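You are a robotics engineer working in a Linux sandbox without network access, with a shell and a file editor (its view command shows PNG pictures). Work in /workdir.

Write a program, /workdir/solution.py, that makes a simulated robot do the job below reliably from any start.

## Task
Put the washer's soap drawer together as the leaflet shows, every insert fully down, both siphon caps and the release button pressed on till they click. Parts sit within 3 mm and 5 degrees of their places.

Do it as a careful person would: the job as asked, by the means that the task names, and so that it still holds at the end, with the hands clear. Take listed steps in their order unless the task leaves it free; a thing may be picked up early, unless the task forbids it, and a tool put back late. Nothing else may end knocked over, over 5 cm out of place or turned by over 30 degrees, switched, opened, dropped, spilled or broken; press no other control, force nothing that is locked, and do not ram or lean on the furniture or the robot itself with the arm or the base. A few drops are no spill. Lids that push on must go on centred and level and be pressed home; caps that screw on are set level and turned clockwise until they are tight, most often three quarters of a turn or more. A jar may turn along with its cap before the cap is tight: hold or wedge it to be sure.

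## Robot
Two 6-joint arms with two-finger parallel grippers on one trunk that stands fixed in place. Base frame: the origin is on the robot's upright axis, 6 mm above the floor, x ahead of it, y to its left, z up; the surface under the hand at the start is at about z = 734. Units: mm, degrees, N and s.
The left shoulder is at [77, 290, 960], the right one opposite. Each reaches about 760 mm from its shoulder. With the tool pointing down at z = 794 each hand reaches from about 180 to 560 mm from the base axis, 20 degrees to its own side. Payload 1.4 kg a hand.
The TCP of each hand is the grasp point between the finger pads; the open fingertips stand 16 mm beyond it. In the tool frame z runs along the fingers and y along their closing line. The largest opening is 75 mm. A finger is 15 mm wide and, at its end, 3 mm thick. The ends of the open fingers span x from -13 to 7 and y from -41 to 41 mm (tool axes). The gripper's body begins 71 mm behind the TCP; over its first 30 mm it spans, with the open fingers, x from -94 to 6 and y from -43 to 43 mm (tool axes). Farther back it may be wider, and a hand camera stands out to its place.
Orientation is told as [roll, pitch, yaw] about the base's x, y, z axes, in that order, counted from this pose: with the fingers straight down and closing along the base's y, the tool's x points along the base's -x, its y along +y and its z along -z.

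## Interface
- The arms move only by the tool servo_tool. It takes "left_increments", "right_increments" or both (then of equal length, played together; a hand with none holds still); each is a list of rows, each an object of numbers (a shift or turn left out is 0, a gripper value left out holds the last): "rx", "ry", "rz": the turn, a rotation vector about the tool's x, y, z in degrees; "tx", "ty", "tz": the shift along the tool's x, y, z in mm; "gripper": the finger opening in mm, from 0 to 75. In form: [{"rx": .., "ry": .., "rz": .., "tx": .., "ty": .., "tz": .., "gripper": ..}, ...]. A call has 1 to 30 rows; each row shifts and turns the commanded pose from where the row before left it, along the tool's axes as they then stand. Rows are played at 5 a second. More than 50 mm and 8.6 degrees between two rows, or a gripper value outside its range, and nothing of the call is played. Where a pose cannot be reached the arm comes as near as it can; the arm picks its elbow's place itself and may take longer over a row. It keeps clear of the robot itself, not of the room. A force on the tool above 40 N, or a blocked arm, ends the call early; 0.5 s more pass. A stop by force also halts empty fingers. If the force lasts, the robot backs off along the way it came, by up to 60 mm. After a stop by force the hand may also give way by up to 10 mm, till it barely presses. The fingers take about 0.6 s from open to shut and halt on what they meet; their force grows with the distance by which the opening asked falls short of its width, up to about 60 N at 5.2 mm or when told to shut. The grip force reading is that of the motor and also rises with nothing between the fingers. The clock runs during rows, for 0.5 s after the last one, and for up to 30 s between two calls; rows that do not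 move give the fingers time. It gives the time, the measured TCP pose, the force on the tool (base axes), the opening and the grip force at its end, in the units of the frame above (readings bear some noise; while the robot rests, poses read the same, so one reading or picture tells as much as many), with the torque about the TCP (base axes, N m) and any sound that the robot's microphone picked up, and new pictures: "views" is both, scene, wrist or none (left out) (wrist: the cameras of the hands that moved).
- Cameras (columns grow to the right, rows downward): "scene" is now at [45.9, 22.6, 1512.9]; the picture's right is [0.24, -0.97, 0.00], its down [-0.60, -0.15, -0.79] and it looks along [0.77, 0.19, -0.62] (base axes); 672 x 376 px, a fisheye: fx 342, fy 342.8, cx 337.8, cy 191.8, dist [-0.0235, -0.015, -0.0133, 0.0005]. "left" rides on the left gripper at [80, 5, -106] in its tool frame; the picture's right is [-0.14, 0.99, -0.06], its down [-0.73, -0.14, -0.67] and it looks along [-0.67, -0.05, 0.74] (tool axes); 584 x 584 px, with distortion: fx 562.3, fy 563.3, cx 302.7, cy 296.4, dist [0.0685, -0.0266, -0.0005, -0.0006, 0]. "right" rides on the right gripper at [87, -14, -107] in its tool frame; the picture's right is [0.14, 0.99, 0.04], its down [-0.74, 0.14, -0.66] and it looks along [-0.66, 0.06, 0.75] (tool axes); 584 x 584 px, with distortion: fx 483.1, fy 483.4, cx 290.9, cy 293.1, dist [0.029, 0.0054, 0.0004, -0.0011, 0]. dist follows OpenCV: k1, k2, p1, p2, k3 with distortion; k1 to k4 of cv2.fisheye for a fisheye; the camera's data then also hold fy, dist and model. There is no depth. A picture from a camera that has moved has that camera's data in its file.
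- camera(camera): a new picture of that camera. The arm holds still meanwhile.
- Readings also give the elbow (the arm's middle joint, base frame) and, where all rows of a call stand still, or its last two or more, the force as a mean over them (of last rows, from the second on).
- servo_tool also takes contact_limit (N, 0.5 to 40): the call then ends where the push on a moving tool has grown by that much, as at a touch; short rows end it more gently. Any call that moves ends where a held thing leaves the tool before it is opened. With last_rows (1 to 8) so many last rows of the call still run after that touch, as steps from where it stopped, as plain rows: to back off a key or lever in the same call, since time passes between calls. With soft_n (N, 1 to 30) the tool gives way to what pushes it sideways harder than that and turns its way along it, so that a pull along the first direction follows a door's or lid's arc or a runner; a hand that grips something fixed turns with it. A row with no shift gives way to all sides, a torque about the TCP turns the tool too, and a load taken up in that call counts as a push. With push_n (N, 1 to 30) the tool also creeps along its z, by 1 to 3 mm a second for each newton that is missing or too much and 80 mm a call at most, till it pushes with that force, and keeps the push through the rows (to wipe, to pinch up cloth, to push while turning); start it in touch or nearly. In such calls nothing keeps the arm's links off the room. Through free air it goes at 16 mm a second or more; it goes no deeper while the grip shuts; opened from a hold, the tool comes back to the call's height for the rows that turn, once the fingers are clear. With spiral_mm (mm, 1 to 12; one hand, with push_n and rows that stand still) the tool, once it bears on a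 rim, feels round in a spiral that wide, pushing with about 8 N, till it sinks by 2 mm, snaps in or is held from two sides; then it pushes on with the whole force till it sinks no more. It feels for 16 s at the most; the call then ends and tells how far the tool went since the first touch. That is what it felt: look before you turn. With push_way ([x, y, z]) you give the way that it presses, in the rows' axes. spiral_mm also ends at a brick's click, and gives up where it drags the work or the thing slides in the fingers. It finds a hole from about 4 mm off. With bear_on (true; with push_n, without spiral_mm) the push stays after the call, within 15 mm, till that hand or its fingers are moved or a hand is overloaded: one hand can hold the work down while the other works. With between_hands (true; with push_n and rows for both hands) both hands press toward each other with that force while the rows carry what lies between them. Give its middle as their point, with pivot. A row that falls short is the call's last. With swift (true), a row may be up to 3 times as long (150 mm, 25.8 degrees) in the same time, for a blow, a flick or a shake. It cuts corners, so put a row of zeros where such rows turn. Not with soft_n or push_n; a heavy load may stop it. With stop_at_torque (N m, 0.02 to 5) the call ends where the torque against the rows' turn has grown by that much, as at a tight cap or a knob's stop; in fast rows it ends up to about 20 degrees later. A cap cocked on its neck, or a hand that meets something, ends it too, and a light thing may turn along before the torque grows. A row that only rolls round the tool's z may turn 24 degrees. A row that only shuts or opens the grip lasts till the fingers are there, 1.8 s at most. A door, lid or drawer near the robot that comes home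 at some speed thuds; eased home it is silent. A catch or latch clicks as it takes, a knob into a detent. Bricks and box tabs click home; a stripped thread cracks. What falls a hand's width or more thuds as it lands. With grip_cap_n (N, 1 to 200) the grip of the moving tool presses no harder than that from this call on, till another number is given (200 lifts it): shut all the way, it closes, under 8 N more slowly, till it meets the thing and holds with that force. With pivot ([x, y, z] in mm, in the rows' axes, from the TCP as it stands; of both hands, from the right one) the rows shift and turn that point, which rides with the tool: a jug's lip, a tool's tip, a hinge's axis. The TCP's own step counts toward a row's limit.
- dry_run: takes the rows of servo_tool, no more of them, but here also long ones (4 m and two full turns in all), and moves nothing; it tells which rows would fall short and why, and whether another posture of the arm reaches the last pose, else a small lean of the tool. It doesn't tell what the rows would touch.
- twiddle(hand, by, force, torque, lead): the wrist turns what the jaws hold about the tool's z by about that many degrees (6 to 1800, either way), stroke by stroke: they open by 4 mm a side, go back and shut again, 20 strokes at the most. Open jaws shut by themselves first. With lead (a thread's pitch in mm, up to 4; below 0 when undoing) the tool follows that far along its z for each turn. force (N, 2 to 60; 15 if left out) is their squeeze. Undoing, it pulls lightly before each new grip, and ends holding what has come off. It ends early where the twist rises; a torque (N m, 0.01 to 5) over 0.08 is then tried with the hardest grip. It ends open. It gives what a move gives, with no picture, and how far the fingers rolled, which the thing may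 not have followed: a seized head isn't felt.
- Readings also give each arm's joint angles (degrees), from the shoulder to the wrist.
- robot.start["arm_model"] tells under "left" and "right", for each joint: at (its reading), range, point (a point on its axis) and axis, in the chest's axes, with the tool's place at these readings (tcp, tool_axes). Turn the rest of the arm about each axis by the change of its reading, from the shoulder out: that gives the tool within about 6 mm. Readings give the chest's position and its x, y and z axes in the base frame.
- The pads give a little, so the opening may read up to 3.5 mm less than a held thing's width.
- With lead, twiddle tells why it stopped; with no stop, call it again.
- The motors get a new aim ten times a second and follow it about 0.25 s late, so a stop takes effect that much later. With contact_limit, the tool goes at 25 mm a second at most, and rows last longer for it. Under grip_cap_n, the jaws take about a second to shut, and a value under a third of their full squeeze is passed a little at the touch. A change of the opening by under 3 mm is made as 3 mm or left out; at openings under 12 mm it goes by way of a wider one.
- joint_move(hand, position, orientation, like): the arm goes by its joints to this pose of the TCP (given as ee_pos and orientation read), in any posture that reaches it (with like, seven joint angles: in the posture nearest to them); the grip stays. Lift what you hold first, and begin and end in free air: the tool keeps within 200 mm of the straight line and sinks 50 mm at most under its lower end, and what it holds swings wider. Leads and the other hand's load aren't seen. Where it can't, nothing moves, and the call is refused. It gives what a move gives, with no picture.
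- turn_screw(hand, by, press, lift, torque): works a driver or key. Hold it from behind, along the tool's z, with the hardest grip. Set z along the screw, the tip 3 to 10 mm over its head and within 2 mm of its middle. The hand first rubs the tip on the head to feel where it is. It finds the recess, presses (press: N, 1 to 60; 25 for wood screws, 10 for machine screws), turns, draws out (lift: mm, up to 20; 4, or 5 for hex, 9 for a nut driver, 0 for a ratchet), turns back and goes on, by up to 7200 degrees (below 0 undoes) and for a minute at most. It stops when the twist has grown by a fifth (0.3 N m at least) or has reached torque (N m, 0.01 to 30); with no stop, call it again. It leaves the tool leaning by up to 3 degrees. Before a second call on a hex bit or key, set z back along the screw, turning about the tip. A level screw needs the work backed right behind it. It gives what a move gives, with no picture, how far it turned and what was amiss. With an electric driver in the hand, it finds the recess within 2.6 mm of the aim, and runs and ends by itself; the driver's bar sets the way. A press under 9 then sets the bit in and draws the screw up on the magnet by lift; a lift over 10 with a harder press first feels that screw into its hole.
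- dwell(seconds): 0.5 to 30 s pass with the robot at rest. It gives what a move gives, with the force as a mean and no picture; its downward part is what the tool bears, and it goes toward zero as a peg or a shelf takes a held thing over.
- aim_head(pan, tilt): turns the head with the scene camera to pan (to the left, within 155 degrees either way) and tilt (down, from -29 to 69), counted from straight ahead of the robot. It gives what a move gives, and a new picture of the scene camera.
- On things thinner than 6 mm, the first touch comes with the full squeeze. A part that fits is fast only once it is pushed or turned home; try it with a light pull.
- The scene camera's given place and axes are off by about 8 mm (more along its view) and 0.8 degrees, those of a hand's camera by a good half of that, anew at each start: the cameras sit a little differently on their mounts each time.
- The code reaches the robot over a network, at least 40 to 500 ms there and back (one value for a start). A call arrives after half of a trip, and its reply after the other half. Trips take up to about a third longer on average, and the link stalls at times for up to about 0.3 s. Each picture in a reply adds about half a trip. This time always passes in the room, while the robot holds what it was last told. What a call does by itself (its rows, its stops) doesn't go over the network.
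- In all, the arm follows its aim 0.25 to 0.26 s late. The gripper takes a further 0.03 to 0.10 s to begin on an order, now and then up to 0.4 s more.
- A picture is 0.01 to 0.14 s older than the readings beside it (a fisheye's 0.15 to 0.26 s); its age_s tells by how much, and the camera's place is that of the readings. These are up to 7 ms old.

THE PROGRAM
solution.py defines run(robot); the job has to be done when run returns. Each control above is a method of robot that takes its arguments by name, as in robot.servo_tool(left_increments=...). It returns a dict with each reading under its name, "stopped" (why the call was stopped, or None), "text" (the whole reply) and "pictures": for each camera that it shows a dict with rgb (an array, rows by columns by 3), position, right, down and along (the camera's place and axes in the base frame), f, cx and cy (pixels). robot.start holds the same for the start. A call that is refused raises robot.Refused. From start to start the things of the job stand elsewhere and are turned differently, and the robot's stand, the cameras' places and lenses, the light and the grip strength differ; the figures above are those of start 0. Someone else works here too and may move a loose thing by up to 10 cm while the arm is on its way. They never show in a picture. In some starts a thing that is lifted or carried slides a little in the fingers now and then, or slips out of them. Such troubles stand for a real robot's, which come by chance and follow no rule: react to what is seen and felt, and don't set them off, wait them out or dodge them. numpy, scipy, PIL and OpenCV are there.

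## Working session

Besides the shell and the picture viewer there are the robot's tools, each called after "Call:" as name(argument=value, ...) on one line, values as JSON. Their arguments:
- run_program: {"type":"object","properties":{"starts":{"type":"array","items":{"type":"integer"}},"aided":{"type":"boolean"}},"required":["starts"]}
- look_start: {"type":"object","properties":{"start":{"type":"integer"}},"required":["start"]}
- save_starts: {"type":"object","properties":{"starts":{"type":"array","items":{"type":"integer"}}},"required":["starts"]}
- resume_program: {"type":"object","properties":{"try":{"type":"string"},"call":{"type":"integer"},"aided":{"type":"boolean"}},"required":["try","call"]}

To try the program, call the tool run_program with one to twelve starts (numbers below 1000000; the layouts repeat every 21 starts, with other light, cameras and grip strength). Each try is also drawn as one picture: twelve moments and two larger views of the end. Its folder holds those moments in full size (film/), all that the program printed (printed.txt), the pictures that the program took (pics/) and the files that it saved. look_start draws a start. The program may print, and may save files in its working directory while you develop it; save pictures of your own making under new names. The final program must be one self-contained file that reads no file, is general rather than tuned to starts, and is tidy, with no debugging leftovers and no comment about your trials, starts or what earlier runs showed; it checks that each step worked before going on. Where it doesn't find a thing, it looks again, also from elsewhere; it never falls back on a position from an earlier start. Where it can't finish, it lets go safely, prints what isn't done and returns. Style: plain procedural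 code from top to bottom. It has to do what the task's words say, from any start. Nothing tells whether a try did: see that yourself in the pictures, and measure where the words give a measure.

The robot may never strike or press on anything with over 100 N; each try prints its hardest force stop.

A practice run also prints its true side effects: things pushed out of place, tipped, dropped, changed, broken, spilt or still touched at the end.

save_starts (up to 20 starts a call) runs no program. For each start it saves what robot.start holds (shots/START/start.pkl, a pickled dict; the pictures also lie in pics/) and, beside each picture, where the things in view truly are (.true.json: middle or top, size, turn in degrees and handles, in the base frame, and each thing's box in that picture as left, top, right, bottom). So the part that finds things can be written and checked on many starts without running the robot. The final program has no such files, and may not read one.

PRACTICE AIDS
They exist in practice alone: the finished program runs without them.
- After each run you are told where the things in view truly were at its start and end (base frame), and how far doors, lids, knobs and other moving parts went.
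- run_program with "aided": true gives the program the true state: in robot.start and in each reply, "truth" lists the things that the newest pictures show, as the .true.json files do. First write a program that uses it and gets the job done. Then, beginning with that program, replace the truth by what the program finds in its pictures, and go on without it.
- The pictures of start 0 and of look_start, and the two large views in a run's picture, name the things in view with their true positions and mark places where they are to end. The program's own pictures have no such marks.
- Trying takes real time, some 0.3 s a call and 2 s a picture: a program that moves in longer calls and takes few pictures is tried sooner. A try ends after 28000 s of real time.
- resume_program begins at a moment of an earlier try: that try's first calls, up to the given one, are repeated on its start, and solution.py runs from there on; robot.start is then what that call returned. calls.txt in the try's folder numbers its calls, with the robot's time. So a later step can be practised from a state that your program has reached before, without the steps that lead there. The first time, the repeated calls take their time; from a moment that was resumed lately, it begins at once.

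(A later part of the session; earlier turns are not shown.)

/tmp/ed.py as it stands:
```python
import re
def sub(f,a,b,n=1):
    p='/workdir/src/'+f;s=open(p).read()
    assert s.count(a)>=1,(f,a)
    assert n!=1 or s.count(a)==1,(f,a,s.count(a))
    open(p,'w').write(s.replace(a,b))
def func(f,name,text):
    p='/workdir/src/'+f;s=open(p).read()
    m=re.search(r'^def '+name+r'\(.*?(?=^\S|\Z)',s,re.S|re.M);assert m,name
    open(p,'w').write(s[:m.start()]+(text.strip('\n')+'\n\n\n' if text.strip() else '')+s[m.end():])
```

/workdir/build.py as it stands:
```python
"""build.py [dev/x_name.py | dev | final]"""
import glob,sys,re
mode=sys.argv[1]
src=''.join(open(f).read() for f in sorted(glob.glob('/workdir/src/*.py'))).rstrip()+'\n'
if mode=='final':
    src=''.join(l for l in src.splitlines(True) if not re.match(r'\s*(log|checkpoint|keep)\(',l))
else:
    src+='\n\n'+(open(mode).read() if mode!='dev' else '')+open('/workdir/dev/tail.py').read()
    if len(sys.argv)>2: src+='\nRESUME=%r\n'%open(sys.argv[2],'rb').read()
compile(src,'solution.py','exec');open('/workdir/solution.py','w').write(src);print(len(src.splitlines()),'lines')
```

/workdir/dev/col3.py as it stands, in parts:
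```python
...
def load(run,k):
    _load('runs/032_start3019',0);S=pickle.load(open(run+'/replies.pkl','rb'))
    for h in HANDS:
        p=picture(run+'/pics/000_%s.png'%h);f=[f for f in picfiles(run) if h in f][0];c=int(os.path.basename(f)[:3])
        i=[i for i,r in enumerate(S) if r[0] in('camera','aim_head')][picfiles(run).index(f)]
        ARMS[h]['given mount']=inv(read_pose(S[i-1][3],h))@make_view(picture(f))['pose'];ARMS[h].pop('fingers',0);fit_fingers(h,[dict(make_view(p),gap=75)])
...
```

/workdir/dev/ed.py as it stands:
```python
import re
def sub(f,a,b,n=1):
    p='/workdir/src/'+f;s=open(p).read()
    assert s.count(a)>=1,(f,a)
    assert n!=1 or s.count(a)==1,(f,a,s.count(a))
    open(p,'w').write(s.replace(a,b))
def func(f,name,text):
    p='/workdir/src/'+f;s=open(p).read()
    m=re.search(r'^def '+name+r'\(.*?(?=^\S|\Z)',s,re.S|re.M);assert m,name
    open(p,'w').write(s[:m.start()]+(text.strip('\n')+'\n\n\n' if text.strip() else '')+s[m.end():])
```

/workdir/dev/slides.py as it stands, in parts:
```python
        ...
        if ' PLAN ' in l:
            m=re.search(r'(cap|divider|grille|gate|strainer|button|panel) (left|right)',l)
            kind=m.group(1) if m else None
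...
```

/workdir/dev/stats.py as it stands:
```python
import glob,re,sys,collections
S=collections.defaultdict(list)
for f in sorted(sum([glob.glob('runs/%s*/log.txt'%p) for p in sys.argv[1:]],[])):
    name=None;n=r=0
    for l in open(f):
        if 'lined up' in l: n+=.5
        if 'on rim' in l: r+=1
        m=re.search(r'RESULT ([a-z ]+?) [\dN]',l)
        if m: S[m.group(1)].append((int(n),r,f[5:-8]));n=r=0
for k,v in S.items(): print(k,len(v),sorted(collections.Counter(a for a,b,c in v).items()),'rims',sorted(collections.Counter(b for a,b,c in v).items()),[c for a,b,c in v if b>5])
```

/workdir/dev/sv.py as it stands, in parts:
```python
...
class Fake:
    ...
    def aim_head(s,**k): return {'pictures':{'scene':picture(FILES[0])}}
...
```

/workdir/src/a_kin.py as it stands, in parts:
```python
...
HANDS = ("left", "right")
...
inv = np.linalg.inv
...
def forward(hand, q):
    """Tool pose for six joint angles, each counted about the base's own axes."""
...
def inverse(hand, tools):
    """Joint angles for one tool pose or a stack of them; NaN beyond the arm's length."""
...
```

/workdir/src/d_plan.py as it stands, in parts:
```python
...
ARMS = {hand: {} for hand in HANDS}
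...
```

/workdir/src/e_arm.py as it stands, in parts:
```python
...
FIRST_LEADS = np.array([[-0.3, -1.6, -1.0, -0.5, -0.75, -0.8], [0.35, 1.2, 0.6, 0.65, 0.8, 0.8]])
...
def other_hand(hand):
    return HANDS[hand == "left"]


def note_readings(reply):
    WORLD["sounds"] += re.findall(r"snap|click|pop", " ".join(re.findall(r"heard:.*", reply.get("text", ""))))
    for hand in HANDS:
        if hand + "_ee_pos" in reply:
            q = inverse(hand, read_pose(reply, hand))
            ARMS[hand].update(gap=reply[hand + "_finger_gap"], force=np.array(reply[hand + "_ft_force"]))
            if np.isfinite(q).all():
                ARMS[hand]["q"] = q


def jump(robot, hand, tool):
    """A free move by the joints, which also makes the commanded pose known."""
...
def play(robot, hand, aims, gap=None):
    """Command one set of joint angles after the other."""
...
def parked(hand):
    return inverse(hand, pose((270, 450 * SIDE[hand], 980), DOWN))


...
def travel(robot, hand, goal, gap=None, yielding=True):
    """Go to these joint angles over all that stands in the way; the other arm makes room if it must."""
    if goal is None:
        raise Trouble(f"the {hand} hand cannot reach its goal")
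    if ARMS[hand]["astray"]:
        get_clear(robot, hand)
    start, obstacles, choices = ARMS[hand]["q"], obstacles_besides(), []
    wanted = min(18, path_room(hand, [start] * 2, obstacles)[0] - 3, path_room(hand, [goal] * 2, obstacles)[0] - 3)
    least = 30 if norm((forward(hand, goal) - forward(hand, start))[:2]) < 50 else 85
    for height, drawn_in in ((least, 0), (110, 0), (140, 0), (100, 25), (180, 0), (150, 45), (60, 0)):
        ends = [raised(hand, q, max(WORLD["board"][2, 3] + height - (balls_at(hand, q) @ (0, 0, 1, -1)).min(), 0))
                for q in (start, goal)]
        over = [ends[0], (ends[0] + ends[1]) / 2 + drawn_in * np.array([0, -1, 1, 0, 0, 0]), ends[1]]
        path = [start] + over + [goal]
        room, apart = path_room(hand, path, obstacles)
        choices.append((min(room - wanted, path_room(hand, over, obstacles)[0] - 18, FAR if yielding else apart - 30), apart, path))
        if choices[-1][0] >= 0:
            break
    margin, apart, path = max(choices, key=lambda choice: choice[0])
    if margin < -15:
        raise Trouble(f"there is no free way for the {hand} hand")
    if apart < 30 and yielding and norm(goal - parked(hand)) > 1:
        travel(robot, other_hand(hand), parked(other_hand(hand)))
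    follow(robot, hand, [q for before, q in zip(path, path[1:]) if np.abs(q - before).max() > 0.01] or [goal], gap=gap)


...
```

```bash
cd /workdir && python - <<'E'
import pickle,numpy as np,re
np.set_printoptions(precision=1,suppress=True,linewidth=200)
R=pickle.load(open('runs/038_start4022/replies.pkl','rb'))
for i in list(range(150,182))+list(range(243,250)):
    r=R[i];d=r[3]
    t=[l for l in d.get('text','').split('\n') if not re.match(r'(time_s|left_|right_|chest|head pan)',l)]
    print(i+1,r[0],r[2] if r[0]!='servo_tool' else r[2][0][:5],np.array(d.get('right_joint angles',[])),'|'.join(t)[:170])
E
grep -n "JOINT_LOW\b" src/a_kin.py | head -3
```

```text
151 servo_tool left_ [-30.7   4.5   0.   99.5  76.   90.5 -30.9] left joints allow a turn about the tool's z of: [120.0, -120.0]
152 servo_tool left_ [-30.7   4.5   0.   99.5  76.   90.5 -30.9] left joints allow a turn about the tool's z of: [120.0, -120.0]
153 servo_tool left_ [-30.7   4.5   0.   99.5  76.   90.5 -30.9] left joints allow a turn about the tool's z of: [120.0, -120.0]
154 servo_tool left_ [-30.7   4.5   0.   99.5  76.   90.5 -30.9] left joints allow a turn about the tool's z of: [120.0, -120.0]
155 servo_tool left_ [-30.7   4.5   0.   99.5  76.   90.5 -30.9] left joints allow a turn about the tool's z of: [80.0, -160.0]|stopped in row 21 (left hand): the held thing left the tool; the commanded pose is now the measured one
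156 servo_tool left_ [-30.7   4.5   0.   99.5  76.   90.4 -30.9] left joints allow a turn about the tool's z of: [80.0, -160.0]
157 joint_move ['hand', 'position', 'orientation'] [-30.7   4.5   0.   99.5  76.   90.4 -30.9] 
158 servo_tool left_ [-30.7   4.5   0.   99.5  76.   90.4 -30.9] left joints allow a turn about the tool's z of: [90.0, -160.0]
159 servo_tool right [-30.6   5.6   0.   99.6  75.3  89.6 -30.8] right joints allow a turn about the tool's z of: [160.0, -90.0]
160 aim_head ['pan', 'tilt'] [-30.6   5.6   0.   99.6  75.3  89.6 -30.8] 
161 servo_tool left_ [-30.6   5.6   0.   99.6  75.3  89.6 -30.8] left joints allow a turn about the tool's z of: [110.0, -130.0]
162 camera ['camera'] [] taken
163 servo_tool left_ [-30.6   5.6   0.   99.6  75.3  89.6 -30.8] left joints allow a turn about the tool's z of: [180.0, -70.0]
164 camera ['camera'] [] taken
165 servo_tool left_ [-30.6   5.6   0.   99.6  75.3  89.6 -30.8] left joints allow a turn about the tool's z of: [180.0, -70.0]
166 camera ['camera'] [] taken
167 servo_tool left_ [-30.6   5.6   0.   99.6  75.3  89.6 -30.8] left joints allow a turn about the tool's z of: [90.0, -160.0]
168 servo_tool right [ 64.3  43.7   0.   96.2   8.4 116.3  34.7] right joints allow a turn about the tool's z of: [80.0, -160.0]
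169 camera ['camera'] [] taken
170 servo_tool right [ 64.2  43.7   0.   96.3   8.2 117.   34.6] right joints allow a turn about the tool's z of: [80.0, -160.0]
171 servo_tool right [ 64.3  43.7   0.   95.6   9.6 117.1  34.6] right joints allow a turn about the tool's z of: [80.0, -160.0]
172 servo_tool right [ 64.3  43.7   0.   95.   10.4 117.5  34.6] right joints allow a turn about the tool's z of: [80.0, -160.0]
173 servo_tool right [ 64.3  43.7   0.   93.9  11.6 118.3  34.5] right joints allow a turn about the tool's z of: [80.0, -150.0]
174 servo_tool right [ 64.4  43.7   0.   93.   12.8 118.4  33.8] right joints allow a turn about the tool's z of: [80.0, -150.0]
175 servo_tool right [ 64.3  43.8   0.   91.8  14.2 118.4  35.2] right joints allow a turn about the tool's z of: [80.0, -160.0]
176 servo_tool right [ 64.3  43.8   0.   90.7  15.8 118.3  34.2] right joints allow a turn about the tool's z of: [80.0, -150.0]
177 servo_tool right [ 64.3  43.8   0.   89.5  17.6 118.3  34.6] right joints allow a turn about the tool's z of: [80.0, -160.0]
178 servo_tool right [ 64.4  47.3   0.   96.7   3.6 118.   35.3] right joints allow a turn about the tool's z of: [80.0, -110.0]
179 servo_tool right [ 64.4  47.9   0.   96.    4.2 117.9  35.9] right joints allow a turn about the tool's z of: [80.0, -110.0]
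180 servo_tool right [ 64.4  47.8   0.   94.9   6.8 118.   35.3] right joints allow a turn about the tool's z of: [80.0, -130.0]
181 servo_tool right [ 64.4  47.8   0.   93.7   8.3 118.   34.6] right joints allow a turn about the tool's z of: [80.0, -130.0]
182 servo_tool right [ 64.4  47.9   0.   92.9   9.9 118.3  34.2] right joints allow a turn about the tool's z of: [80.0, -150.0]
244 camera ['camera'] [] taken
245 servo_tool right [56.7 54.5  0.  64.1 43.6 89.6  5.9] right joints allow a turn about the tool's z of: [110.0, -130.0]
246 camera ['camera'] [] taken
247 servo_tool right [56.7 54.4  0.  64.6 43.2 90.2  5.8] right joints allow a turn about the tool's z of: [110.0, -120.0]
248 servo_tool right [56.5 54.6  0.  63.4 45.6 88.9  5.9] right joints allow a turn about the tool's z of: [110.0, -130.0]
249 servo_tool right [56.4 54.7  0.  61.6 47.3 89.   6. ] right joints allow a turn about the tool's z of: [110.0, -130.0]
250 servo_tool right [56.4 54.8  0.  60.1 49.  89.   5.8] right joints allow a turn about the tool's z of: [110.0, -120.0]
15:JOINT_LOW = np.array([-140.0, -88.0, 2.0, -88.0, -88.0, -118.0])
```

```bash
cd /workdir && ls runs/038_start4022/state_* | tr '\n' ' '; python - <<'E'
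exec(open('/workdir/dev/load.py').read())
run='runs/038_start4022'
fs=sorted(glob.glob(run+'/state_*.pkl'))
k=[i for i,f in enumerate(fs) if '0155' in f][0]
load(run,k);a=ARMS['right'];print(a['aim']-a['q'],a['leads'])
E=forward('right',a['q'])@inv(forward('right',a['aim']))
for q in ([56.8,54,62,47,0,-4],[64.3,43.7,94,11.6,28,-34.5]):
    q=np.array(q);print(inverse('right',E@forward('right',q))-q)
E
grep -h -o -E "TROUBLE the (left|right) arm was stopped.*" runs/03[0-8]*/log.txt | sed -E 's/row [0-9]+/row N/; s/(left|right)/X/g; s/[0-9]+\.?[0-9]*/N/g' | cut -c1-200 | sort | uniq -c; grep -n "def get_bearings" -A16 src/f_look.py; cat dev/x_a.py; cat dev/tail.py
```

```text
runs/038_start4022/state_0029.pkl runs/038_start4022/state_0055.pkl runs/038_start4022/state_0079.pkl runs/038_start4022/state_0115.pkl runs/038_start4022/state_0142.pkl runs/038_start4022/state_0155.pkl runs/038_start4022/state_0190.pkl runs/038_start4022/state_0215.pkl runs/038_start4022/state_0242.pkl runs/038_start4022/state_0269.pkl runs/038_start4022/state_0309.pkl runs/038_start4022/state_0346.pkl runs/038_start4022/state_0391.pkl runs/038_start4022/state_0431.pkl runs/038_start4022/state_0486.pkl runs/038_start4022/state_0534.pkl runs/038_start4022/state_0555.pkl runs/038_start4022/state_0566.pkl [-0.1 -0.5 -1.   0.2 -0.3  0.6] [[-0.1 -0.9 -0.9 -0.4 -0.8 -0.7]
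 [ 0.2  0.9  0.3  0.5  0.7  0.8]]
[-0.2  0.9 -2.   0.9  1.1 -0.7]
[-0.1  0.4 -1.2 -0.   0.8 -1.1]
      4 TROUBLE the X arm was stopped: out of reach
      1 TROUBLE the X arm was stopped: stopped in row N (X hand): the force on the tool passed its limit at N N (the readings are from after the stop); the commanded pose is now the measured one
     16 TROUBLE the X arm was stopped: stopped in row N (X hand): the held thing X the tool; the commanded pose is now the measured one
202:def get_bearings(robot):
203-    """Park the arms and find the drawer and the leaflet with the head."""
204-    note_readings(robot.start)
205-    for hand in HANDS:
206-        view = dict(make_view(robot.start["pictures"][hand]), gap=ARMS[hand]["gap"])
207-        mount = inv(read_pose(robot.start, hand)) @ view["pose"]
208-        ARMS[hand].update({"given mount": mount}, mount=mount, errors=np.zeros(24), offsets=np.zeros(6),
209-                          leads=FIRST_LEADS.copy(), held=None, mend=(np.zeros(3), np.zeros(6)))
210-        fit_fingers(hand, [view])
211-        jump(robot, hand, forward(hand, parked(hand)))
212-    view, board = head_view(robot)
213-    station = np.r_[board[:3, 3], azimuth_of(board[:3, 0])]
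214-    WORLD.update({"station by head": station}, station=station, board=board, drawer=board)
215-    WORLD.update(leaflet=find_leaflet(view)["pose"], views=[dict(view, board=inv(view["pose"]) @ board)])
216-    calibrate()
217-
218-
ONLY=None
def resume(robot,tag):
    for a in ARMS.values(): a.setdefault('mend',(np.zeros(3),np.zeros(6)))
    names=[s['name'] for s in STEPS]
    for n in ONLY or range(names.index(tag),8): do_step(robot,STEPS[n])

import pickle,time,faulthandler,traceback,zlib
np.set_printoptions(precision=1,suppress=True,linewidth=200)
RESUME=None;DEV={'calls':0,'pics':0,'t':0,'replies':[],'kept':[],'wait':0}
def log(*a):
    print('%d/%d'%(DEV['calls'],DEV['pics']),*[round(float(x),2) if isinstance(x,(float,np.floating)) else x for x in a],file=DEV['log'],flush=True)
def slim(x):
    if isinstance(x,dict) and 'raw' in x:
        return {k:(('z',zlib.compress(v.tobytes()),v.shape) if k=='range' else v) for k,v in x.items() if k not in('gx','gy','raw','rgb','maps','blur','colours','ballot')}
    if isinstance(x,(list,tuple)): return type(x)(slim(y) for y in x)
    return x
def keep(tag,*a):
    DEV['kept'].append(pickle.loads(pickle.dumps((tag,DEV['calls'])+tuple(slim(x) for x in a))))
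def checkpoint(tag):
    log('checkpoint',tag)
    pickle.dump((tag,ARMS,{k:slim(v) for k,v in WORLD.items()}),open('state_%04d.pkl'%DEV['calls'],'wb'))
_make_view=make_view
def make_view(picture):
    return dict(_make_view(picture),pic=picture.get('pic',0))
class Proxy:
    def __init__(s,r): s.r=r;s.start=r.start;s.Refused=r.Refused
    def __getattr__(s,name):
        def call(**kw):
            faulthandler.dump_traceback_later(400,exit=True,file=DEV['log'])
            if DEV['calls']>3500 or time.time()-DEV["t0"]>7000: raise SystemError('budget')
            t=time.time();DEV['calls']+=1;r=getattr(s.r,name)(**kw);DEV['wait']+=time.time()-t
            for p in r.get('pictures',{}).values(): DEV['pics']+=1;p['pic']=DEV['pics']
            DEV['t']=r.get('time_s',DEV['t'])
            DEV['replies'].append((name,{h:ARMS[h].get('aim') for h in HANDS},[k for k in kw],{k:v for k,v in r.items() if k not in('pictures',)}))
            snd=[l for l in r.get('text','').splitlines() if 'sound' in l.lower() or 'heard' in l.lower()]
            if r.get('stopped') or snd: log('!!',r.get('stopped'),snd)
            return r
        return call
_run=run
def run(robot):
    DEV.update(log=open('log.txt','w'),t0=time.time())
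    faulthandler.dump_traceback_later(400,exit=True,file=DEV['log'])
    try:
        if RESUME:
            tag,a,w=pickle.loads(RESUME);w['views']=[];WORLD.update(w)
            for h in HANDS: ARMS[h].update(a[h])
            resume(Proxy(robot),tag)
        else: _run(Proxy(robot))
    except Exception: print(traceback.format_exc()[-900:])
    finally:
        faulthandler.cancel_dump_traceback_later()
        pickle.dump(DEV['replies'],open('replies.pkl','wb'));pickle.dump(DEV['kept'],open('kept.pkl','wb'))
        print('calls %d pics %d sim %.0f real %.0f wait %.0f mem %d'%(DEV['calls'],DEV['pics'],DEV['t'],time.time()-DEV['t0'],DEV['wait'],__import__('resource').getrusage(0).ru_maxrss/1000))
```

```bash
cd /workdir && cat > dev/x_sync.py <<'E'
def run(robot):
    note_readings(robot.start)
    for hand in HANDS:
        ARMS[hand].update(errors=np.zeros(24), offsets=np.zeros(6),leads=FIRST_LEADS.copy(), held=None, mend=(np.zeros(3), np.zeros(6)))
        jump(robot, hand, forward(hand, parked(hand)))
    B=parked('right');A=B+5
    def probe(tag):
        play(robot,'right',list(np.linspace(B,A,4))+[A]+list(np.linspace(A,B,8))+[B]*2)
        print(tag,ARMS['right']['q']-B)
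    def resync():
        for h in HANDS: jump(robot,h,forward(h,parked(h)))
        probe('  synced')
    probe('first');probe('again')
    jump(robot,'left',forward('left',parked('left')+3));probe('after jump');resync()
    robot.aim_head(pan=0,tilt=30);probe('after head')
    r=robot.servo_tool(left_increments=[{'tz':-10}]*4+[{'tz':10}]*8,contact_limit=0.5);print(r['stopped']);probe('after touch');resync()
    r=robot.servo_tool(left_increments=[{'tx':-45}]*12);print(r['stopped'],r['text'][-400:]);probe('after reach');resync()
    r=robot.servo_tool(left_increments=[{'rz':20}]*10);print(r['stopped'],r['text'][-400:]);probe('after roll');resync()
E
python build.py dev/x_sync.py
```

```text
2294 lines
```

Call:
run_program(starts=[0], aided=true)

```text
start 0: the program ran to its end; ended at 56 s after 26 calls; force stops 0; side effects: none; picture: runs/039_start0/film.png
truly, at the start (base frame, mm): grey divider middle [515.0, 223.0, 776.0], turned -86.0 degrees; green liquid gate middle [420.0, 195.0, 776.0], turned -105.0 degrees; yellow strainer middle [394.0, -291.0, 776.0], turned 13.0 degrees; blue grille middle [547.0, -324.0, 757.0], turned 18.0 degrees; front panel middle [520.0, 337.0, 778.0], turned 139.0 degrees; blue siphon cap middle [489.0, 191.0, 753.0], turned 123.0 degrees; blue siphon cap middle [555.0, -238.0, 753.0], turned -161.0 degrees; orange release button middle [466.0, -212.0, 752.0], turned -131.0 degrees; soap drawer middle [450.0, -14.0, 769.0], turned -86.0 degrees; drawer work board middle [489.0, 0.0, 746.0], turned -86.0 degrees
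truly, at the end (base frame, mm): grey divider middle [515.0, 223.0, 776.0], turned -86.0 degrees; green liquid gate middle [420.0, 195.0, 776.0], turned -105.0 degrees; yellow strainer middle [394.0, -291.0, 776.0], turned 13.0 degrees; blue grille middle [547.0, -324.0, 757.0], turned 18.0 degrees; front panel middle [520.0, 337.0, 778.0], turned 139.0 degrees; blue siphon cap middle [489.0, 191.0, 753.0], turned 123.0 degrees; blue siphon cap middle [555.0, -238.0, 753.0], turned -161.0 degrees; orange release button middle [466.0, -212.0, 752.0], turned -131.0 degrees
first [0.4 1.1 0.8 0.4 0.7 0.7]
again [0.3 0.9 0.7 0.5 0.7 0.8]
after jump [0.3 0.9 0.9 0.6 0.8 0.9]
  synced [0.3 1.2 0.5 0.8 0.6 0.5]
after head [0.4 0.9 0.8 0.5 0.7 0.7]
stopped in row 1 (left hand): the force on the tool changed by as much as was asked; the commanded pose now lies on the row's line, as far along as the tool got
after touch [0.7 1.9 1.7 0.9 1.4 1.5]
  synced [0.3 1.1 1.  0.5 0.6 0.5]
None rce: [0.0, 0.5, -1.5]
right_torque: [0.0, -0.01, 0.05]
right_finger_gap: 75.0
right_finger_force: 0.0
right_joint angles: [-30.2, 6.0, 0.0, 100.4, 76.1, 89.5, -31.0]
right_elbow: [101.0, -324.0, 1223.0]
left joints allow a turn about the tool's z of: [100.0, -140.0]
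chest position: [0.1, -0.0, 960.0]
chest axes: [[1.0, -0.0001, 0.0], [0.0001, 1.0, 0.0], [0.0, 0.0, 1.0]]
head pan, tilt: [0.0, 30.0]
after reach [0.4 1.  1.  0.1 0.5 0.7]
  synced [0.4 1.3 0.6 0.4 0.6 0.5]
None ght_ft_force: [0.0, 0.0, -2.1]
right_torque: [0.05, 0.05, 0.06]
right_finger_gap: 75.0
right_finger_force: 0.2
right_joint angles: [-30.1, 6.2, 0.0, 100.0, 76.0, 89.4, -31.1]
right_elbow: [102.0, -324.1, 1221.9]
left joints allow a turn about the tool's z of: [0.0, -250.0]
chest position: [0.1, -0.0, 960.0]
chest axes: [[1.0, 0.0, 0.0], [0.0, 1.0, 0.0], [0.0, 0.0, 1.0]]
head pan, tilt: [0.0, 30.0]
after roll [0.3 1.  1.  0.4 0.7 0.6]
  synced [0.4 1.1 0.8 0.4 0.6 0.7]
calls 26 pics 1 sim 56 real 26 wait 26 mem 114
```

```bash
cd /workdir && python - <<'E'
exec(open('dev/ed.py').read())
sub('e_arm.py','''        note_readings(reply)
        if reply["stopped"] or''','''        note_readings(reply)
        if reply["stopped"]:
            # A stop also sets the other arm's commanded pose to its measured one.
            ARMS[other_hand(hand)]["aim"] = ARMS[other_hand(hand)]["q"]
        if reply["stopped"] or''')
E
python - <<'E'
import pickle,glob,re,collections
C=collections.Counter()
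for f in sorted(glob.glob('/workdir/runs/03[0-8]*/replies.pkl')):
    for r in pickle.load(open(f,'rb')):
        for l in r[3].get('text','').split('\n'):
            if not re.match(r'(time_s|left_|right_|chest|head pan|(left|right) joints allow|taken)',l):
                C[re.sub(r'-?[0-9]+\.?[0-9]*','N',re.sub('left|right','X',l))[:260]]+=1
for k,v in C.most_common(30): print(v,k)
E
awk -F/ '$1>=709 && $1<=735' runs/038_start4016/log.txt | grep -v -E "registered|  end" | cut -c1-170 | head -20;  awk -F/ '$1>=128 && $1<=158' runs/038_start4016/log.txt | grep -v -E "registered|  end" | cut -c1-170 | head -20
```

```text
168 heard: snap
16 stopped in row N (X hand): the held thing X the tool; the commanded pose is now the measured one
15 stops so far: N, the hardest at N N
5 X hand out of reach, approached as far as the arm can: row N (row N: the arm would meet the other arm; short by N mm and N degrees)
5 heard: thud
1 X hand out of reach, approached as far as the arm can: row N (row N: the arm would meet the robot's body; short by N mm and N degrees)
1 stopped in row N (X hand): the force on the tool passed its limit at N N (the readings are from after the stop); the commanded pose is now the measured one
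1 heard: pop
709/166   drawer right 0.82 233 [ 0.5  0.6  1.  -0.1 -0.1  0. ]
709/166   drawer left 0.72 736 [-0.1  0.2 -0.   0.   0.   0. ]
709/166 RESULT release button 0.69 [ 0.   0.1 -0.7  0.  -0.  -0. ] ['snap']
709/166 checkpoint front panel
711/167 inspect panel 0.66 [ 0.5 -0.  -0.1  0.3 -0.   0.5]
711/167   plan cost 1.11
711/167 PLAN front panel panel left True False 40.0 [-20, -20] [560.  220.  756.6] [491.7  51.2 757.7]
713/168 take panel 0.71 471 [-1.2  0.3 -0.  -0.  -0.  -0.2]
717/168   descend [ 0.9 -3.5 -1.2] 0
720/168 gripped 19.9 [-2.5 -1.7 -1.9  0.6  0.5 -0.3]
722/168 TROUBLE the fingers missed the panel
722/168 checkpoint front panel
724/169 inspect panel 0.66 [ 1.   1.9  0.2  0.2 -0.1 -0.9]
724/169   plan cost 1.81
724/169 PLAN front panel panel left True False 40.0 [-20, -20] [561.  222.  756.8] [491.7  51.2 757.7]
726/170 take panel 0.77 204 [-1.1  0.3 -0.  -0.3  0.3 -0.2]
729/170   descend [-0.4 -3.5  1. ] 0
732/170 gripped 13.4 [-0.2 -1.   0.8  0.9 -0.4  0. ]
734/170 lift [-0.2  0.1 -4.1]
129/32 inspect cap 0.79 [-1.7  1.9 -0.4 -0.   0.   4.2]
129/32   plan cost 15.35
129/32 PLAN second siphon cap cap right False False 46.0 [-40, 0] [ 675.4 -291.7  764. ] [330.   14.  752.9]
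131/33 take cap 0.69 71 [ 1.1 -2.7  0.4  0.  -0.   1. ]
135/33   descend [0.9 1.5 4.1] 0.59
141/33 gripped 27.4 [ 0.7  1.8  3.1 -0.2 -0.1  0.2]
143/33 lift [ 0.4  0.  -3.2]
146/34 in hand 1 0.7 60 [ 6.1  0.  -2.6  0.   0.3 -0. ]
148/34 down [-0.6  1.6  2.3 -0.   0.5  0.1] [-2.4 -1.5  3.5]
152/34 TROUBLE the right arm was stopped: out of reach
152/34 checkpoint second siphon cap
158/35 inspect cap 0.69 [ 1.2  0.8 -0.4 -0.   0.   0.5]
158/35   plan cost 7.64
158/35 PLAN second siphon cap cap right False False 42.0 [-45, 35] [330.1  16.5 755.4] [ 340.  -136.7  745.2]
```

```bash
cd /workdir && python - <<'E'
import pickle,glob,re,collections
for f in sorted(glob.glob('/workdir/runs/03[0-8]*/replies.pkl')):
    for i,r in enumerate(pickle.load(open(f,'rb'))):
        for l in r[3].get('text','').split('\n'):
            if 'out of reach' in l or 'force on the tool' in l:
                print(f[14:-12],i+1,l[:5],l[55:150],r[3]['left_ee_pos'],r[3]['right_ee_pos'])
                L=[x.strip()[:90] for x in open(f[:-11]+'log.txt') if re.match(r'\d+/',x) and int(x.split('/')[0])<=i]
                print('      ',L[-1])
E
```

```text
030_start1024 371 left  n: row 20 (row 20: the arm would meet the other arm; short by 11.0 mm and 6.0 degrees) [529.3, 34.4, 858.4] [433.2, -118.9, 853.9]
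       370/81 inspect button 0.43 [-79.  -97.1 -50.1  23.   -7.7 -79.1]
032_start3014 550 left  n: row 2 (row 2: the arm would meet the robot's body; short by 8.0 mm and 0.0 degrees) [259.7, 133.7, 795.3] [273.1, -452.3, 984.0]
       548/116 take panel 0.63 291 [-2.8 -0.4  0.2 -0.1  0.4 -0.5]
034_start4019 596 right an: row 11 (row 11: the arm would meet the other arm; short by 31.0 mm and 6.0 degrees) [579.7, 79.7, 858.7] [278.8, 73.0, 881.6]
       595/158 inspect panel 0.45 [ 59.3 275.   48.1   8.1  58.9 -37.2]
034_start4019 597 right an: row 1 (row 1: the arm would meet the other arm; short by 16.0 mm and 2.0 degrees) [579.7, 79.6, 858.7] [279.0, 73.6, 882.8]
       596/158 checkpoint front panel
035_start6031 112 stopp sed its limit at 40 N (the readings are from after the stop); the commanded pose is now the mea [649.3, 217.7, 772.6] [271.5, -450.6, 982.5]
       111/21   sloping 19.6 [-5.4 -1.4  6.7  1.5 -0.3 -0.1] [-2.3  0.7  1.3]
038_start4016 152 right an: row 8 (row 8: the arm would meet the other arm; short by 5.0 mm and 0.0 degrees) [465.2, 148.9, 899.1] [328.3, 1.0, 796.3]
       148/34 down [-0.6  1.6  2.3 -0.   0.5  0.1] [-2.4 -1.5  3.5]
038_start4016 153 right an: row 1 (row 1: the arm would meet the other arm; short by 15.0 mm and 2.0 degrees) [465.2, 148.9, 899.1] [328.2, 0.7, 796.3]
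       152/34 checkpoint second siphon cap
```

```bash
cd /workdir && python - <<'E'
exec(open('dev/ed.py').read())
sub('e_arm.py','if apart < 30 and yielding and','if apart < 65 and yielding and')
E
python build.py dev/x_a.py; cp -r src /tmp/src_bak12
```

```text
2284 lines
```

Call:
run_program(starts=[4029,4031,4032,4033,4034,4035,4036,4037,4038,4039,4040,4041], aided=true)

```text
start 4029: the program ran to its end; ended at 932 s after 481 calls; force stops 0; side effects: none; picture: runs/040_start4029/film.png
truly, at the start (base frame, mm): grey divider middle [445.0, 179.0, 788.0], turned 95.0 degrees; green liquid gate middle [530.0, 228.0, 788.0], turned 109.0 degrees; yellow strainer middle [430.0, -226.0, 788.0], turned -147.0 degrees; blue grille middle [596.0, -203.0, 768.0], turned 79.0 degrees; front panel middle [532.0, 282.0, 790.0], turned -113.0 degrees; blue siphon cap middle [637.0, -105.0, 765.0], turned 122.0 degrees; blue siphon cap middle [545.0, -364.0, 765.0], turned -45.0 degrees; soap drawer middle [485.0, -29.0, 781.0], turned -86.0 degrees; drawer work board middle [524.0, -15.0, 758.0], turned -86.0 degrees
truly, at the end (base frame, mm): yellow strainer middle [460.0, -104.0, 792.0], turned -86.0 degrees; blue grille middle [517.0, -71.0, 808.0], turned 94.0 degrees; front panel middle [475.0, 103.0, 791.0], turned -86.0 degrees; blue siphon cap middle [509.0, 42.0, 779.0], turned -176.0 degrees; orange release button middle [492.0, -145.0, 800.0], turned 150.0 degrees
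The soap drawer is put together.
calls 481 pics 106 sim 932 real 1374 wait 860 mem 243

start 4031: the program ran to its end; ended at 799 s after 426 calls; force stops 0; side effects: none; picture: runs/040_start4031/film.png
truly, at the start (base frame, mm): grey divider middle [468.0, 116.0, 788.0], turned 101.0 degrees; green liquid gate middle [560.0, 136.0, 788.0], turned 92.0 degrees; yellow strainer middle [382.0, -417.0, 782.0], turned 126.0 degrees; blue grille middle [549.0, -414.0, 769.0], turned 105.0 degrees; front panel middle [563.0, 199.0, 790.0], turned -81.0 degrees; blue siphon cap middle [691.0, 96.0, 753.0], turned -148.0 degrees; blue siphon cap middle [615.0, -258.0, 765.0], turned 131.0 degrees; orange release button middle [395.0, -220.0, 752.0], turned 180.0 degrees; soap drawer middle [488.0, -98.0, 781.0], turned -88.0 degrees; drawer work board middle [527.0, -85.0, 758.0], turned -88.0 degrees
truly, at the end (base frame, mm): grey divider middle [517.0, -86.0, 792.0], turned 92.0 degrees; green liquid gate middle [457.0, -63.0, 792.0], turned 92.0 degrees; yellow strainer middle [461.0, -172.0, 792.0], turned 92.0 degrees; blue grille middle [519.0, -142.0, 809.0], turned -88.0 degrees; front panel middle [483.0, 34.0, 791.0], turned -88.0 degrees; blue siphon cap middle [515.0, -28.0, 780.0], turned 143.0 degrees; orange release button middle [492.0, -215.0, 801.0], turned 82.0 degrees
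The soap drawer is put together.
calls 426 pics 94 sim 799 real 1200 wait 733 mem 243

start 4032: the program ran to its end; ended at 924 s after 435 calls; force stops 0; side effects: none; picture: runs/040_start4032/film.png
truly, at the start (base frame, mm): grey divider middle [515.0, 223.0, 776.0], turned -86.0 degrees; green liquid gate middle [420.0, 195.0, 776.0], turned -105.0 degrees; yellow strainer middle [394.0, -291.0, 776.0], turned 13.0 degrees; blue grille middle [547.0, -324.0, 757.0], turned 18.0 degrees; front panel middle [520.0, 337.0, 778.0], turned 139.0 degrees; blue siphon cap middle [489.0, 191.0, 753.0], turned 123.0 degrees; orange release button middle [466.0, -212.0, 752.0], turned -131.0 degrees; soap drawer middle [450.0, -14.0, 769.0], turned -86.0 degrees; drawer work board middle [489.0, 0.0, 746.0], turned -86.0 degrees
truly, at the end (base frame, mm): grey divider middle [478.0, -1.0, 780.0], turned -86.0 degrees; green liquid gate middle [418.0, 20.0, 780.0], turned -86.0 degrees; yellow strainer middle [426.0, -89.0, 780.0], turned 94.0 degrees; blue grille middle [482.0, -56.0, 797.0], turned 94.0 degrees; front panel middle [441.0, 118.0, 779.0], turned -86.0 degrees; blue siphon cap middle [475.0, 57.0, 768.0], turned -48.0 degrees; orange release button middle [457.0, -130.0, 789.0], turned -146.0 degrees
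The soap drawer is put together.
calls 435 pics 97 sim 924 real 1358 wait 857 mem 244

start 4033: the program ran to its end; ended at 878 s after 493 calls; force stops 0; side effects: none; picture: runs/040_start4033/film.png
truly, at the start (base frame, mm): grey divider middle [498.0, 279.0, 783.0], turned 97.0 degrees; green liquid gate middle [602.0, 292.0, 783.0], turned 97.0 degrees; yellow strainer middle [470.0, -222.0, 777.0], turned 109.0 degrees; blue grille middle [670.0, -138.0, 764.0], turned 32.0 degrees; front panel middle [488.0, 335.0, 785.0], turned -46.0 degrees; blue siphon cap middle [701.0, 336.0, 748.0], turned -6.0 degrees; blue siphon cap middle [601.0, -98.0, 760.0], turned 157.0 degrees
truly, at the end (base frame, mm): grey divider middle [578.0, 67.0, 787.0], turned 97.0 degrees; green liquid gate middle [516.0, 85.0, 787.0], turned 97.0 degrees; yellow strainer middle [530.0, -24.0, 787.0], turned 97.0 degrees; blue grille middle [584.0, 12.0, 804.0], turned -83.0 degrees; front panel middle [534.0, 183.0, 786.0], turned -83.0 degrees; blue siphon cap middle [571.0, 125.0, 774.0], turned 175.0 degrees
The soap drawer is put together.
calls 493 pics 106 sim 878 real 1378 wait 851 mem 243

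start 4034: the program ran to its end; ended at 943 s after 418 calls; force stops 0; side effects: drawer divider on the floor; picture: runs/040_start4034/film.png
truly, at the start (base frame, mm): grey divider middle [557.0, 159.0, 788.0], turned 80.0 degrees; green liquid gate middle [447.0, 152.0, 788.0], turned 93.0 degrees; yellow strainer middle [428.0, -378.0, 788.0], turned 99.0 degrees; blue grille middle [633.0, -352.0, 769.0], turned 12.0 degrees; front panel middle [507.0, 271.0, 790.0], turned -65.0 degrees; blue siphon cap middle [566.0, 236.0, 765.0], turned 128.0 degrees; blue siphon cap middle [514.0, 104.0, 765.0], turned -147.0 degrees; orange release button middle [400.0, -313.0, 752.0], turned -117.0 degrees; soap drawer middle [485.0, -57.0, 781.0], turned -87.0 degrees; drawer work board middle [525.0, -43.0, 758.0], turned -87.0 degrees
truly, at the end (base frame, mm): grey divider middle [-233.0, 1063.0, 7.0], turned -177.0 degrees; green liquid gate middle [447.0, 152.0, 788.0], turned 93.0 degrees; yellow strainer middle [428.0, -378.0, 788.0], turned 99.0 degrees; blue grille middle [265.0, -190.0, 757.0], turned -150.0 degrees; front panel middle [529.0, 227.0, 771.0], turned -87.0 degrees; blue siphon cap middle [518.0, -108.0, 779.0], turned 101.0 degrees; blue siphon cap middle [511.0, 15.0, 779.0], turned 134.0 degrees; orange release button middle [400.0, -313.0, 752.0], turned -117.0 degrees
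Stopped because the divider is not where it should be. Not done: divider, grille, liquid gate, strainer, release button, front panel.
calls 418 pics 118 sim 943 real 1346 wait 665 mem 243

start 4035: the program ran to its end; ended at 1389 s after 737 calls; force stops 0; side effects: none; picture: runs/040_start4035/film.png
truly, at the start (base frame, mm): grey divider middle [416.0, 261.0, 777.0], turned 77.0 degrees; green liquid gate middle [516.0, 222.0, 777.0], turned 92.0 degrees; yellow strainer middle [468.0, -283.0, 777.0], turned -69.0 degrees; blue grille middle [554.0, -236.0, 757.0], turned -178.0 degrees; front panel middle [540.0, 337.0, 779.0], turned 43.0 degrees; blue siphon cap middle [554.0, -9.0, 754.0], turned 21.0 degrees; blue siphon cap middle [620.0, -171.0, 754.0], turned -135.0 degrees; orange release button middle [398.0, -234.0, 753.0], turned 169.0 degrees; soap drawer middle [454.0, 10.0, 770.0], turned -87.0 degrees; drawer work board middle [493.0, 24.0, 747.0], turned -87.0 degrees
truly, at the end (base frame, mm): grey divider middle [483.0, 23.0, 781.0], turned 93.0 degrees; green liquid gate middle [423.0, 44.0, 781.0], turned 93.0 degrees; yellow strainer middle [430.0, -65.0, 781.0], turned -87.0 degrees; blue grille middle [486.0, -34.0, 797.0], turned -87.0 degrees; front panel middle [447.0, 142.0, 780.0], turned -87.0 degrees; blue siphon cap middle [480.0, 80.0, 768.0], turned -18.0 degrees
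The soap drawer is put together.
calls 737 pics 157 sim 1389 real 1916 wait 1338 mem 243

start 4036: the program ran to its end; ended at 1050 s after 562 calls; force stops 0; side effects: none; picture: runs/040_start4036/film.png
truly, at the start (base frame, mm): grey divider middle [482.0, 218.0, 777.0], turned 96.0 degrees; green liquid gate middle [572.0, 171.0, 777.0], turned 78.0 degrees; yellow strainer middle [409.0, -362.0, 777.0], turned 179.0 degrees; blue grille middle [500.0, -276.0, 757.0], turned 2.0 degrees; front panel middle [494.0, 264.0, 779.0], turned 101.0 degrees; blue siphon cap middle [661.0, 224.0, 754.0], turned 101.0 degrees; blue siphon cap middle [646.0, -205.0, 748.0], turned 8.0 degrees; orange release button middle [359.0, -307.0, 744.0], turned 92.0 degrees; soap drawer middle [484.0, -35.0, 770.0], turned -96.0 degrees; drawer work board middle [525.0, -28.0, 747.0], turned -96.0 degrees
truly, at the end (base frame, mm): grey divider middle [514.0, -27.0, 781.0], turned 84.0 degrees; green liquid gate middle [459.0, 4.0, 781.0], turned 84.0 degrees; yellow strainer middle [448.0, -105.0, 781.0], turned -96.0 degrees; blue grille middle [509.0, -82.0, 797.0], turned 84.0 degrees; front panel middle [497.0, 96.0, 780.0], turned -96.0 degrees; blue siphon cap middle [520.0, 31.0, 768.0], turned -18.0 degrees; orange release button middle [472.0, -151.0, 789.0], turned 87.0 degrees
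The soap drawer is put together.
calls 562 pics 118 sim 1050 real 1450 wait 921 mem 243

start 4037: the program ran to its end; ended at 1563 s after 746 calls; force stops 0; side effects: none; picture: runs/040_start4037/film.png
truly, at the start (base frame, mm): grey divider middle [460.0, 130.0, 791.0], turned 84.0 degrees; green liquid gate middle [557.0, 160.0, 791.0], turned 95.0 degrees; yellow strainer middle [411.0, -398.0, 784.0], turned 18.0 degrees; blue grille middle [649.0, -397.0, 771.0], turned -136.0 degrees; front panel middle [555.0, 223.0, 793.0], turned -126.0 degrees; blue siphon cap middle [561.0, 116.0, 768.0], turned 145.0 degrees
truly, at the end (base frame, mm): grey divider middle [525.0, -63.0, 795.0], turned 94.0 degrees; green liquid gate middle [465.0, -43.0, 795.0], turned 95.0 degrees; yellow strainer middle [473.0, -153.0, 795.0], turned 94.0 degrees; blue grille middle [529.0, -119.0, 811.0], turned -86.0 degrees; front panel middle [486.0, 54.0, 794.0], turned -86.0 degrees; blue siphon cap middle [520.0, -6.0, 782.0], turned -52.0 degrees; orange release button middle [506.0, -194.0, 803.0], turned -18.0 degrees
The soap drawer is put together.
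calls 746 pics 168 sim 1563 real 2319 wait 1734 mem 243

start 4038: the program ran to its end; ended at 980 s after 500 calls; force stops 0; side effects: none; picture: runs/040_start4038/film.png
truly, at the start (base frame, mm): grey divider middle [448.0, 190.0, 780.0], turned 100.0 degrees; green liquid gate middle [547.0, 151.0, 780.0], turned 73.0 degrees; yellow strainer middle [489.0, -285.0, 780.0], turned 40.0 degrees; blue grille middle [583.0, -380.0, 761.0], turned -27.0 degrees; front panel middle [602.0, 282.0, 782.0], turned -19.0 degrees; blue siphon cap middle [577.0, -103.0, 757.0], turned 69.0 degrees; blue siphon cap middle [414.0, 111.0, 757.0], turned -88.0 degrees; soap drawer middle [477.0, -59.0, 773.0], turned -89.0 degrees; drawer work board middle [517.0, -47.0, 750.0], turned -89.0 degrees
truly, at the end (base frame, mm): grey divider middle [507.0, -48.0, 784.0], turned 91.0 degrees; yellow strainer middle [449.0, -134.0, 784.0], turned 91.0 degrees; blue grille middle [508.0, -104.0, 801.0], turned 91.0 degrees; front panel middle [475.0, 72.0, 783.0], turned -89.0 degrees; blue siphon cap middle [505.0, 10.0, 771.0], turned -97.0 degrees; orange release button middle [479.0, -176.0, 792.0], turned -26.0 degrees
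The soap drawer is put together.
calls 500 pics 107 sim 980 real 1431 wait 905 mem 243

start 4039: the program ran to its end; ended at 1004 s after 591 calls; force stops 0; side effects: none; picture: runs/040_start4039/film.png
truly, at the start (base frame, mm): grey divider middle [575.0, 63.0, 792.0], turned 100.0 degrees; green liquid gate middle [466.0, 88.0, 792.0], turned 88.0 degrees; yellow strainer middle [444.0, -522.0, 780.0], turned 137.0 degrees; blue grille middle [546.0, -421.0, 772.0], turned 177.0 degrees; front panel middle [447.0, 183.0, 794.0], turned 21.0 degrees; blue siphon cap middle [632.0, -245.0, 768.0], turned -94.0 degrees; blue siphon cap middle [522.0, -324.0, 768.0], turned 169.0 degrees; orange release button middle [436.0, -451.0, 768.0], turned -101.0 degrees; soap drawer middle [482.0, -144.0, 785.0], turned -92.0 degrees; drawer work board middle [523.0, -135.0, 762.0], turned -92.0 degrees
truly, at the end (base frame, mm): grey divider middle [513.0, -135.0, 796.0], turned 88.0 degrees; green liquid gate middle [455.0, -107.0, 796.0], turned 88.0 degrees; yellow strainer middle [450.0, -217.0, 796.0], turned 87.0 degrees; blue grille middle [510.0, -190.0, 812.0], turned -92.0 degrees; front panel middle [488.0, -12.0, 795.0], turned -92.0 degrees; orange release button middle [478.0, -261.0, 804.0], turned -110.0 degrees; soap drawer middle [483.0, -145.0, 785.0], turned -92.0 degrees
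The soap drawer is put together.
calls 591 pics 131 sim 1004 real 1529 wait 973 mem 243

start 4040: the program ran to its end; ended at 974 s after 497 calls; force stops 0; side effects: none; picture: runs/040_start4040/film.png
truly, at the start (base frame, mm): grey divider middle [500.0, 60.0, 788.0], turned -84.0 degrees; green liquid gate middle [620.0, 56.0, 788.0], turned 75.0 degrees; yellow strainer middle [416.0, -393.0, 788.0], turned 28.0 degrees; blue grille middle [603.0, -509.0, 769.0], turned -6.0 degrees; front panel middle [594.0, 153.0, 790.0], turned 61.0 degrees; blue siphon cap middle [527.0, -531.0, 765.0], turned -179.0 degrees; orange release button middle [415.0, -452.0, 764.0], turned 21.0 degrees
truly, at the end (base frame, mm): grey divider middle [546.0, -181.0, 792.0], turned -96.0 degrees; green liquid gate middle [490.0, -150.0, 792.0], turned 84.0 degrees; yellow strainer middle [478.0, -260.0, 792.0], turned 84.0 degrees; blue grille middle [539.0, -236.0, 809.0], turned 84.0 degrees; front panel middle [529.0, -58.0, 791.0], turned -96.0 degrees; orange release button middle [502.0, -305.0, 800.0], turned 48.0 degrees; soap drawer middle [515.0, -190.0, 781.0], turned -96.0 degrees; drawer work board middle [556.0, -183.0, 758.0], turned -96.0 degrees
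The soap drawer is put together.
calls 497 pics 100 sim 974 real 1363 wait 867 mem 242

start 4041: the program ran to its end; ended at 1001 s after 484 calls; force stops 0; side effects: none; picture: runs/040_start4041/film.png
truly, at the start (base frame, mm): grey divider middle [457.0, 84.0, 781.0], turned 79.0 degrees; green liquid gate middle [564.0, 32.0, 781.0], turned 69.0 degrees; yellow strainer middle [438.0, -344.0, 781.0], turned 66.0 degrees; blue grille middle [489.0, -485.0, 761.0], turned -44.0 degrees; front panel middle [499.0, 176.0, 783.0], turned -115.0 degrees; blue siphon cap middle [588.0, -302.0, 758.0], turned 50.0 degrees; soap drawer middle [454.0, -169.0, 774.0], turned -94.0 degrees; drawer work board middle [495.0, -160.0, 751.0], turned -94.0 degrees; soap drawer leaflet middle [745.0, -117.0, 870.0], turned -97.0 degrees
truly, at the end (base frame, mm): grey divider middle [484.0, -160.0, 785.0], turned 86.0 degrees; green liquid gate middle [428.0, -131.0, 785.0], turned 86.0 degrees; yellow strainer middle [420.0, -241.0, 785.0], turned 86.0 degrees; blue grille middle [481.0, -216.0, 801.0], turned 86.0 degrees; front panel middle [463.0, -37.0, 784.0], turned -94.0 degrees; blue siphon cap middle [488.0, -102.0, 772.0], turned -106.0 degrees; orange release button middle [446.0, -285.0, 793.0], turned -17.0 degrees; soap drawer middle [454.0, -169.0, 774.0], turned -94.0 degrees; drawer work board middle [495.0, -160.0, 751.0], turned -94.0 degrees
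The soap drawer is put together.
calls 484 pics 112 sim 1001 real 1480 wait 964 mem 243
```

```bash
cd /workdir && grep -E "PLAN|TROUBLE|!!" runs/040_start4034/log.txt | cut -c1-200 | head -40
```

```text
31/14 PLAN first siphon cap cap left False False 42.0 [-5, -5] [525.8 115.2 762.3] [347.  152.1 750.1]
61/17 PLAN first siphon cap cap right False False 42.0 [-45, 35] [344.7 155.4 750.3] [ 340.  -136.7  742.4]
82/20 PLAN first siphon cap cap left True False 42.0 [-25, -25] [ 338.  -136.1  742.1] [511.5  17.  761.9]
118/25 !! None ['heard: snap']
130/29 PLAN second siphon cap cap left False False 42.0 [-10, -10] [576.2 228.1 763. ] [347.  152.1 750.1]
149/32 PLAN second siphon cap cap right False False 42.0 [-45, 35] [348.  153.4 749.8] [ 340.  -136.7  742.4]
175/35 PLAN second siphon cap cap right True False 42.0 [0, 0] [ 338.1 -135.1  742. ] [ 519.7 -105.8  761.9]
204/40 !! None ['heard: snap']
214/43 TROUBLE the divider cannot be gripped where it lies
218/45 PLAN divider panel left False False 40.0 [-5, -5] [508.8 269.2 754.1] [286.5 133.9 742.1]
230/46 !! stopped in row 6 (left hand): the held thing left the tool; the commanded pose is now the measured one ['heard: thud']
230/46 TROUBLE the left arm was stopped: stopped in row 6 (left hand): the held thing left the tool; the commanded pose is now the measured one
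230/46 TROUBLE the panel is not where it should be
231/46 !! None ['heard: thud']
245/52 TROUBLE the divider is not where it should be
254/56 PLAN divider divider right True True 75.0 [-20, -70] [ 585.8 -363.3  755.4] [515.3 -40.9 757.8]
292/61 TROUBLE the divider is not to be seen in the hand
308/65 TROUBLE the divider is not where it should be
339/80 TROUBLE the divider is not where it should be
416/118 TROUBLE the divider is not where it should be
```

```bash
cd /workdir && for r in runs/040_*; do echo $r $(grep -c TROUBLE $r/log.txt); [ $r != runs/040_start4034 ] && grep TROUBLE $r/log.txt | cut -c1-120; done; python dev/stats.py 040 | cut -c1-200
```

```text
runs/040_start4029 2
422/91 TROUBLE the left arm was stopped: stopped in row 7 (left hand): the held thing left the tool; the commanded pose 
422/91 TROUBLE the panel is not where it should be
runs/040_start4031 0
runs/040_start4032 0
runs/040_start4033 1
439/94 TROUBLE the fingers missed the panel
runs/040_start4034 8
runs/040_start4035 3
436/89 TROUBLE the fingers missed the panel
450/91 TROUBLE the fingers missed the panel
481/93 TROUBLE the fingers missed the panel
runs/040_start4036 1
272/56 TROUBLE the grille is not where it should be
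runs/040_start4037 4
47/17 TROUBLE the fingers missed the cap
67/21 TROUBLE the left arm was stopped: stopped in row 19 (left hand): the held thing left the tool; the commanded pose 
67/21 TROUBLE the cap is not where it should be
523/119 TROUBLE the grille does not go in
runs/040_start4038 0
runs/040_start4039 0
runs/040_start4040 0
runs/040_start4041 0
first siphon cap 12 [(1, 12)] rims [(0, 11), (1, 1)] []
second siphon cap 12 [(1, 12)] rims [(0, 10), (1, 2)] []
divider 11 [(1, 10), (2, 1)] rims [(0, 8), (1, 2), (2, 1)] []
grille 11 [(1, 8), (2, 1), (3, 1), (6, 1)] rims [(1, 5), (2, 3), (6, 1), (12, 1), (21, 1)] ['040_start4037', '040_start4039', '040_start4041']
liquid gate 11 [(1, 11)] rims [(0, 9), (1, 2)] []
strainer 11 [(1, 11)] rims [(1, 11)] []
release button 11 [(1, 11)] rims [(0, 8), (1, 3)] []
front panel 11 [(1, 10), (5, 1)] rims [(2, 10), (20, 1)] ['040_start4035']
```

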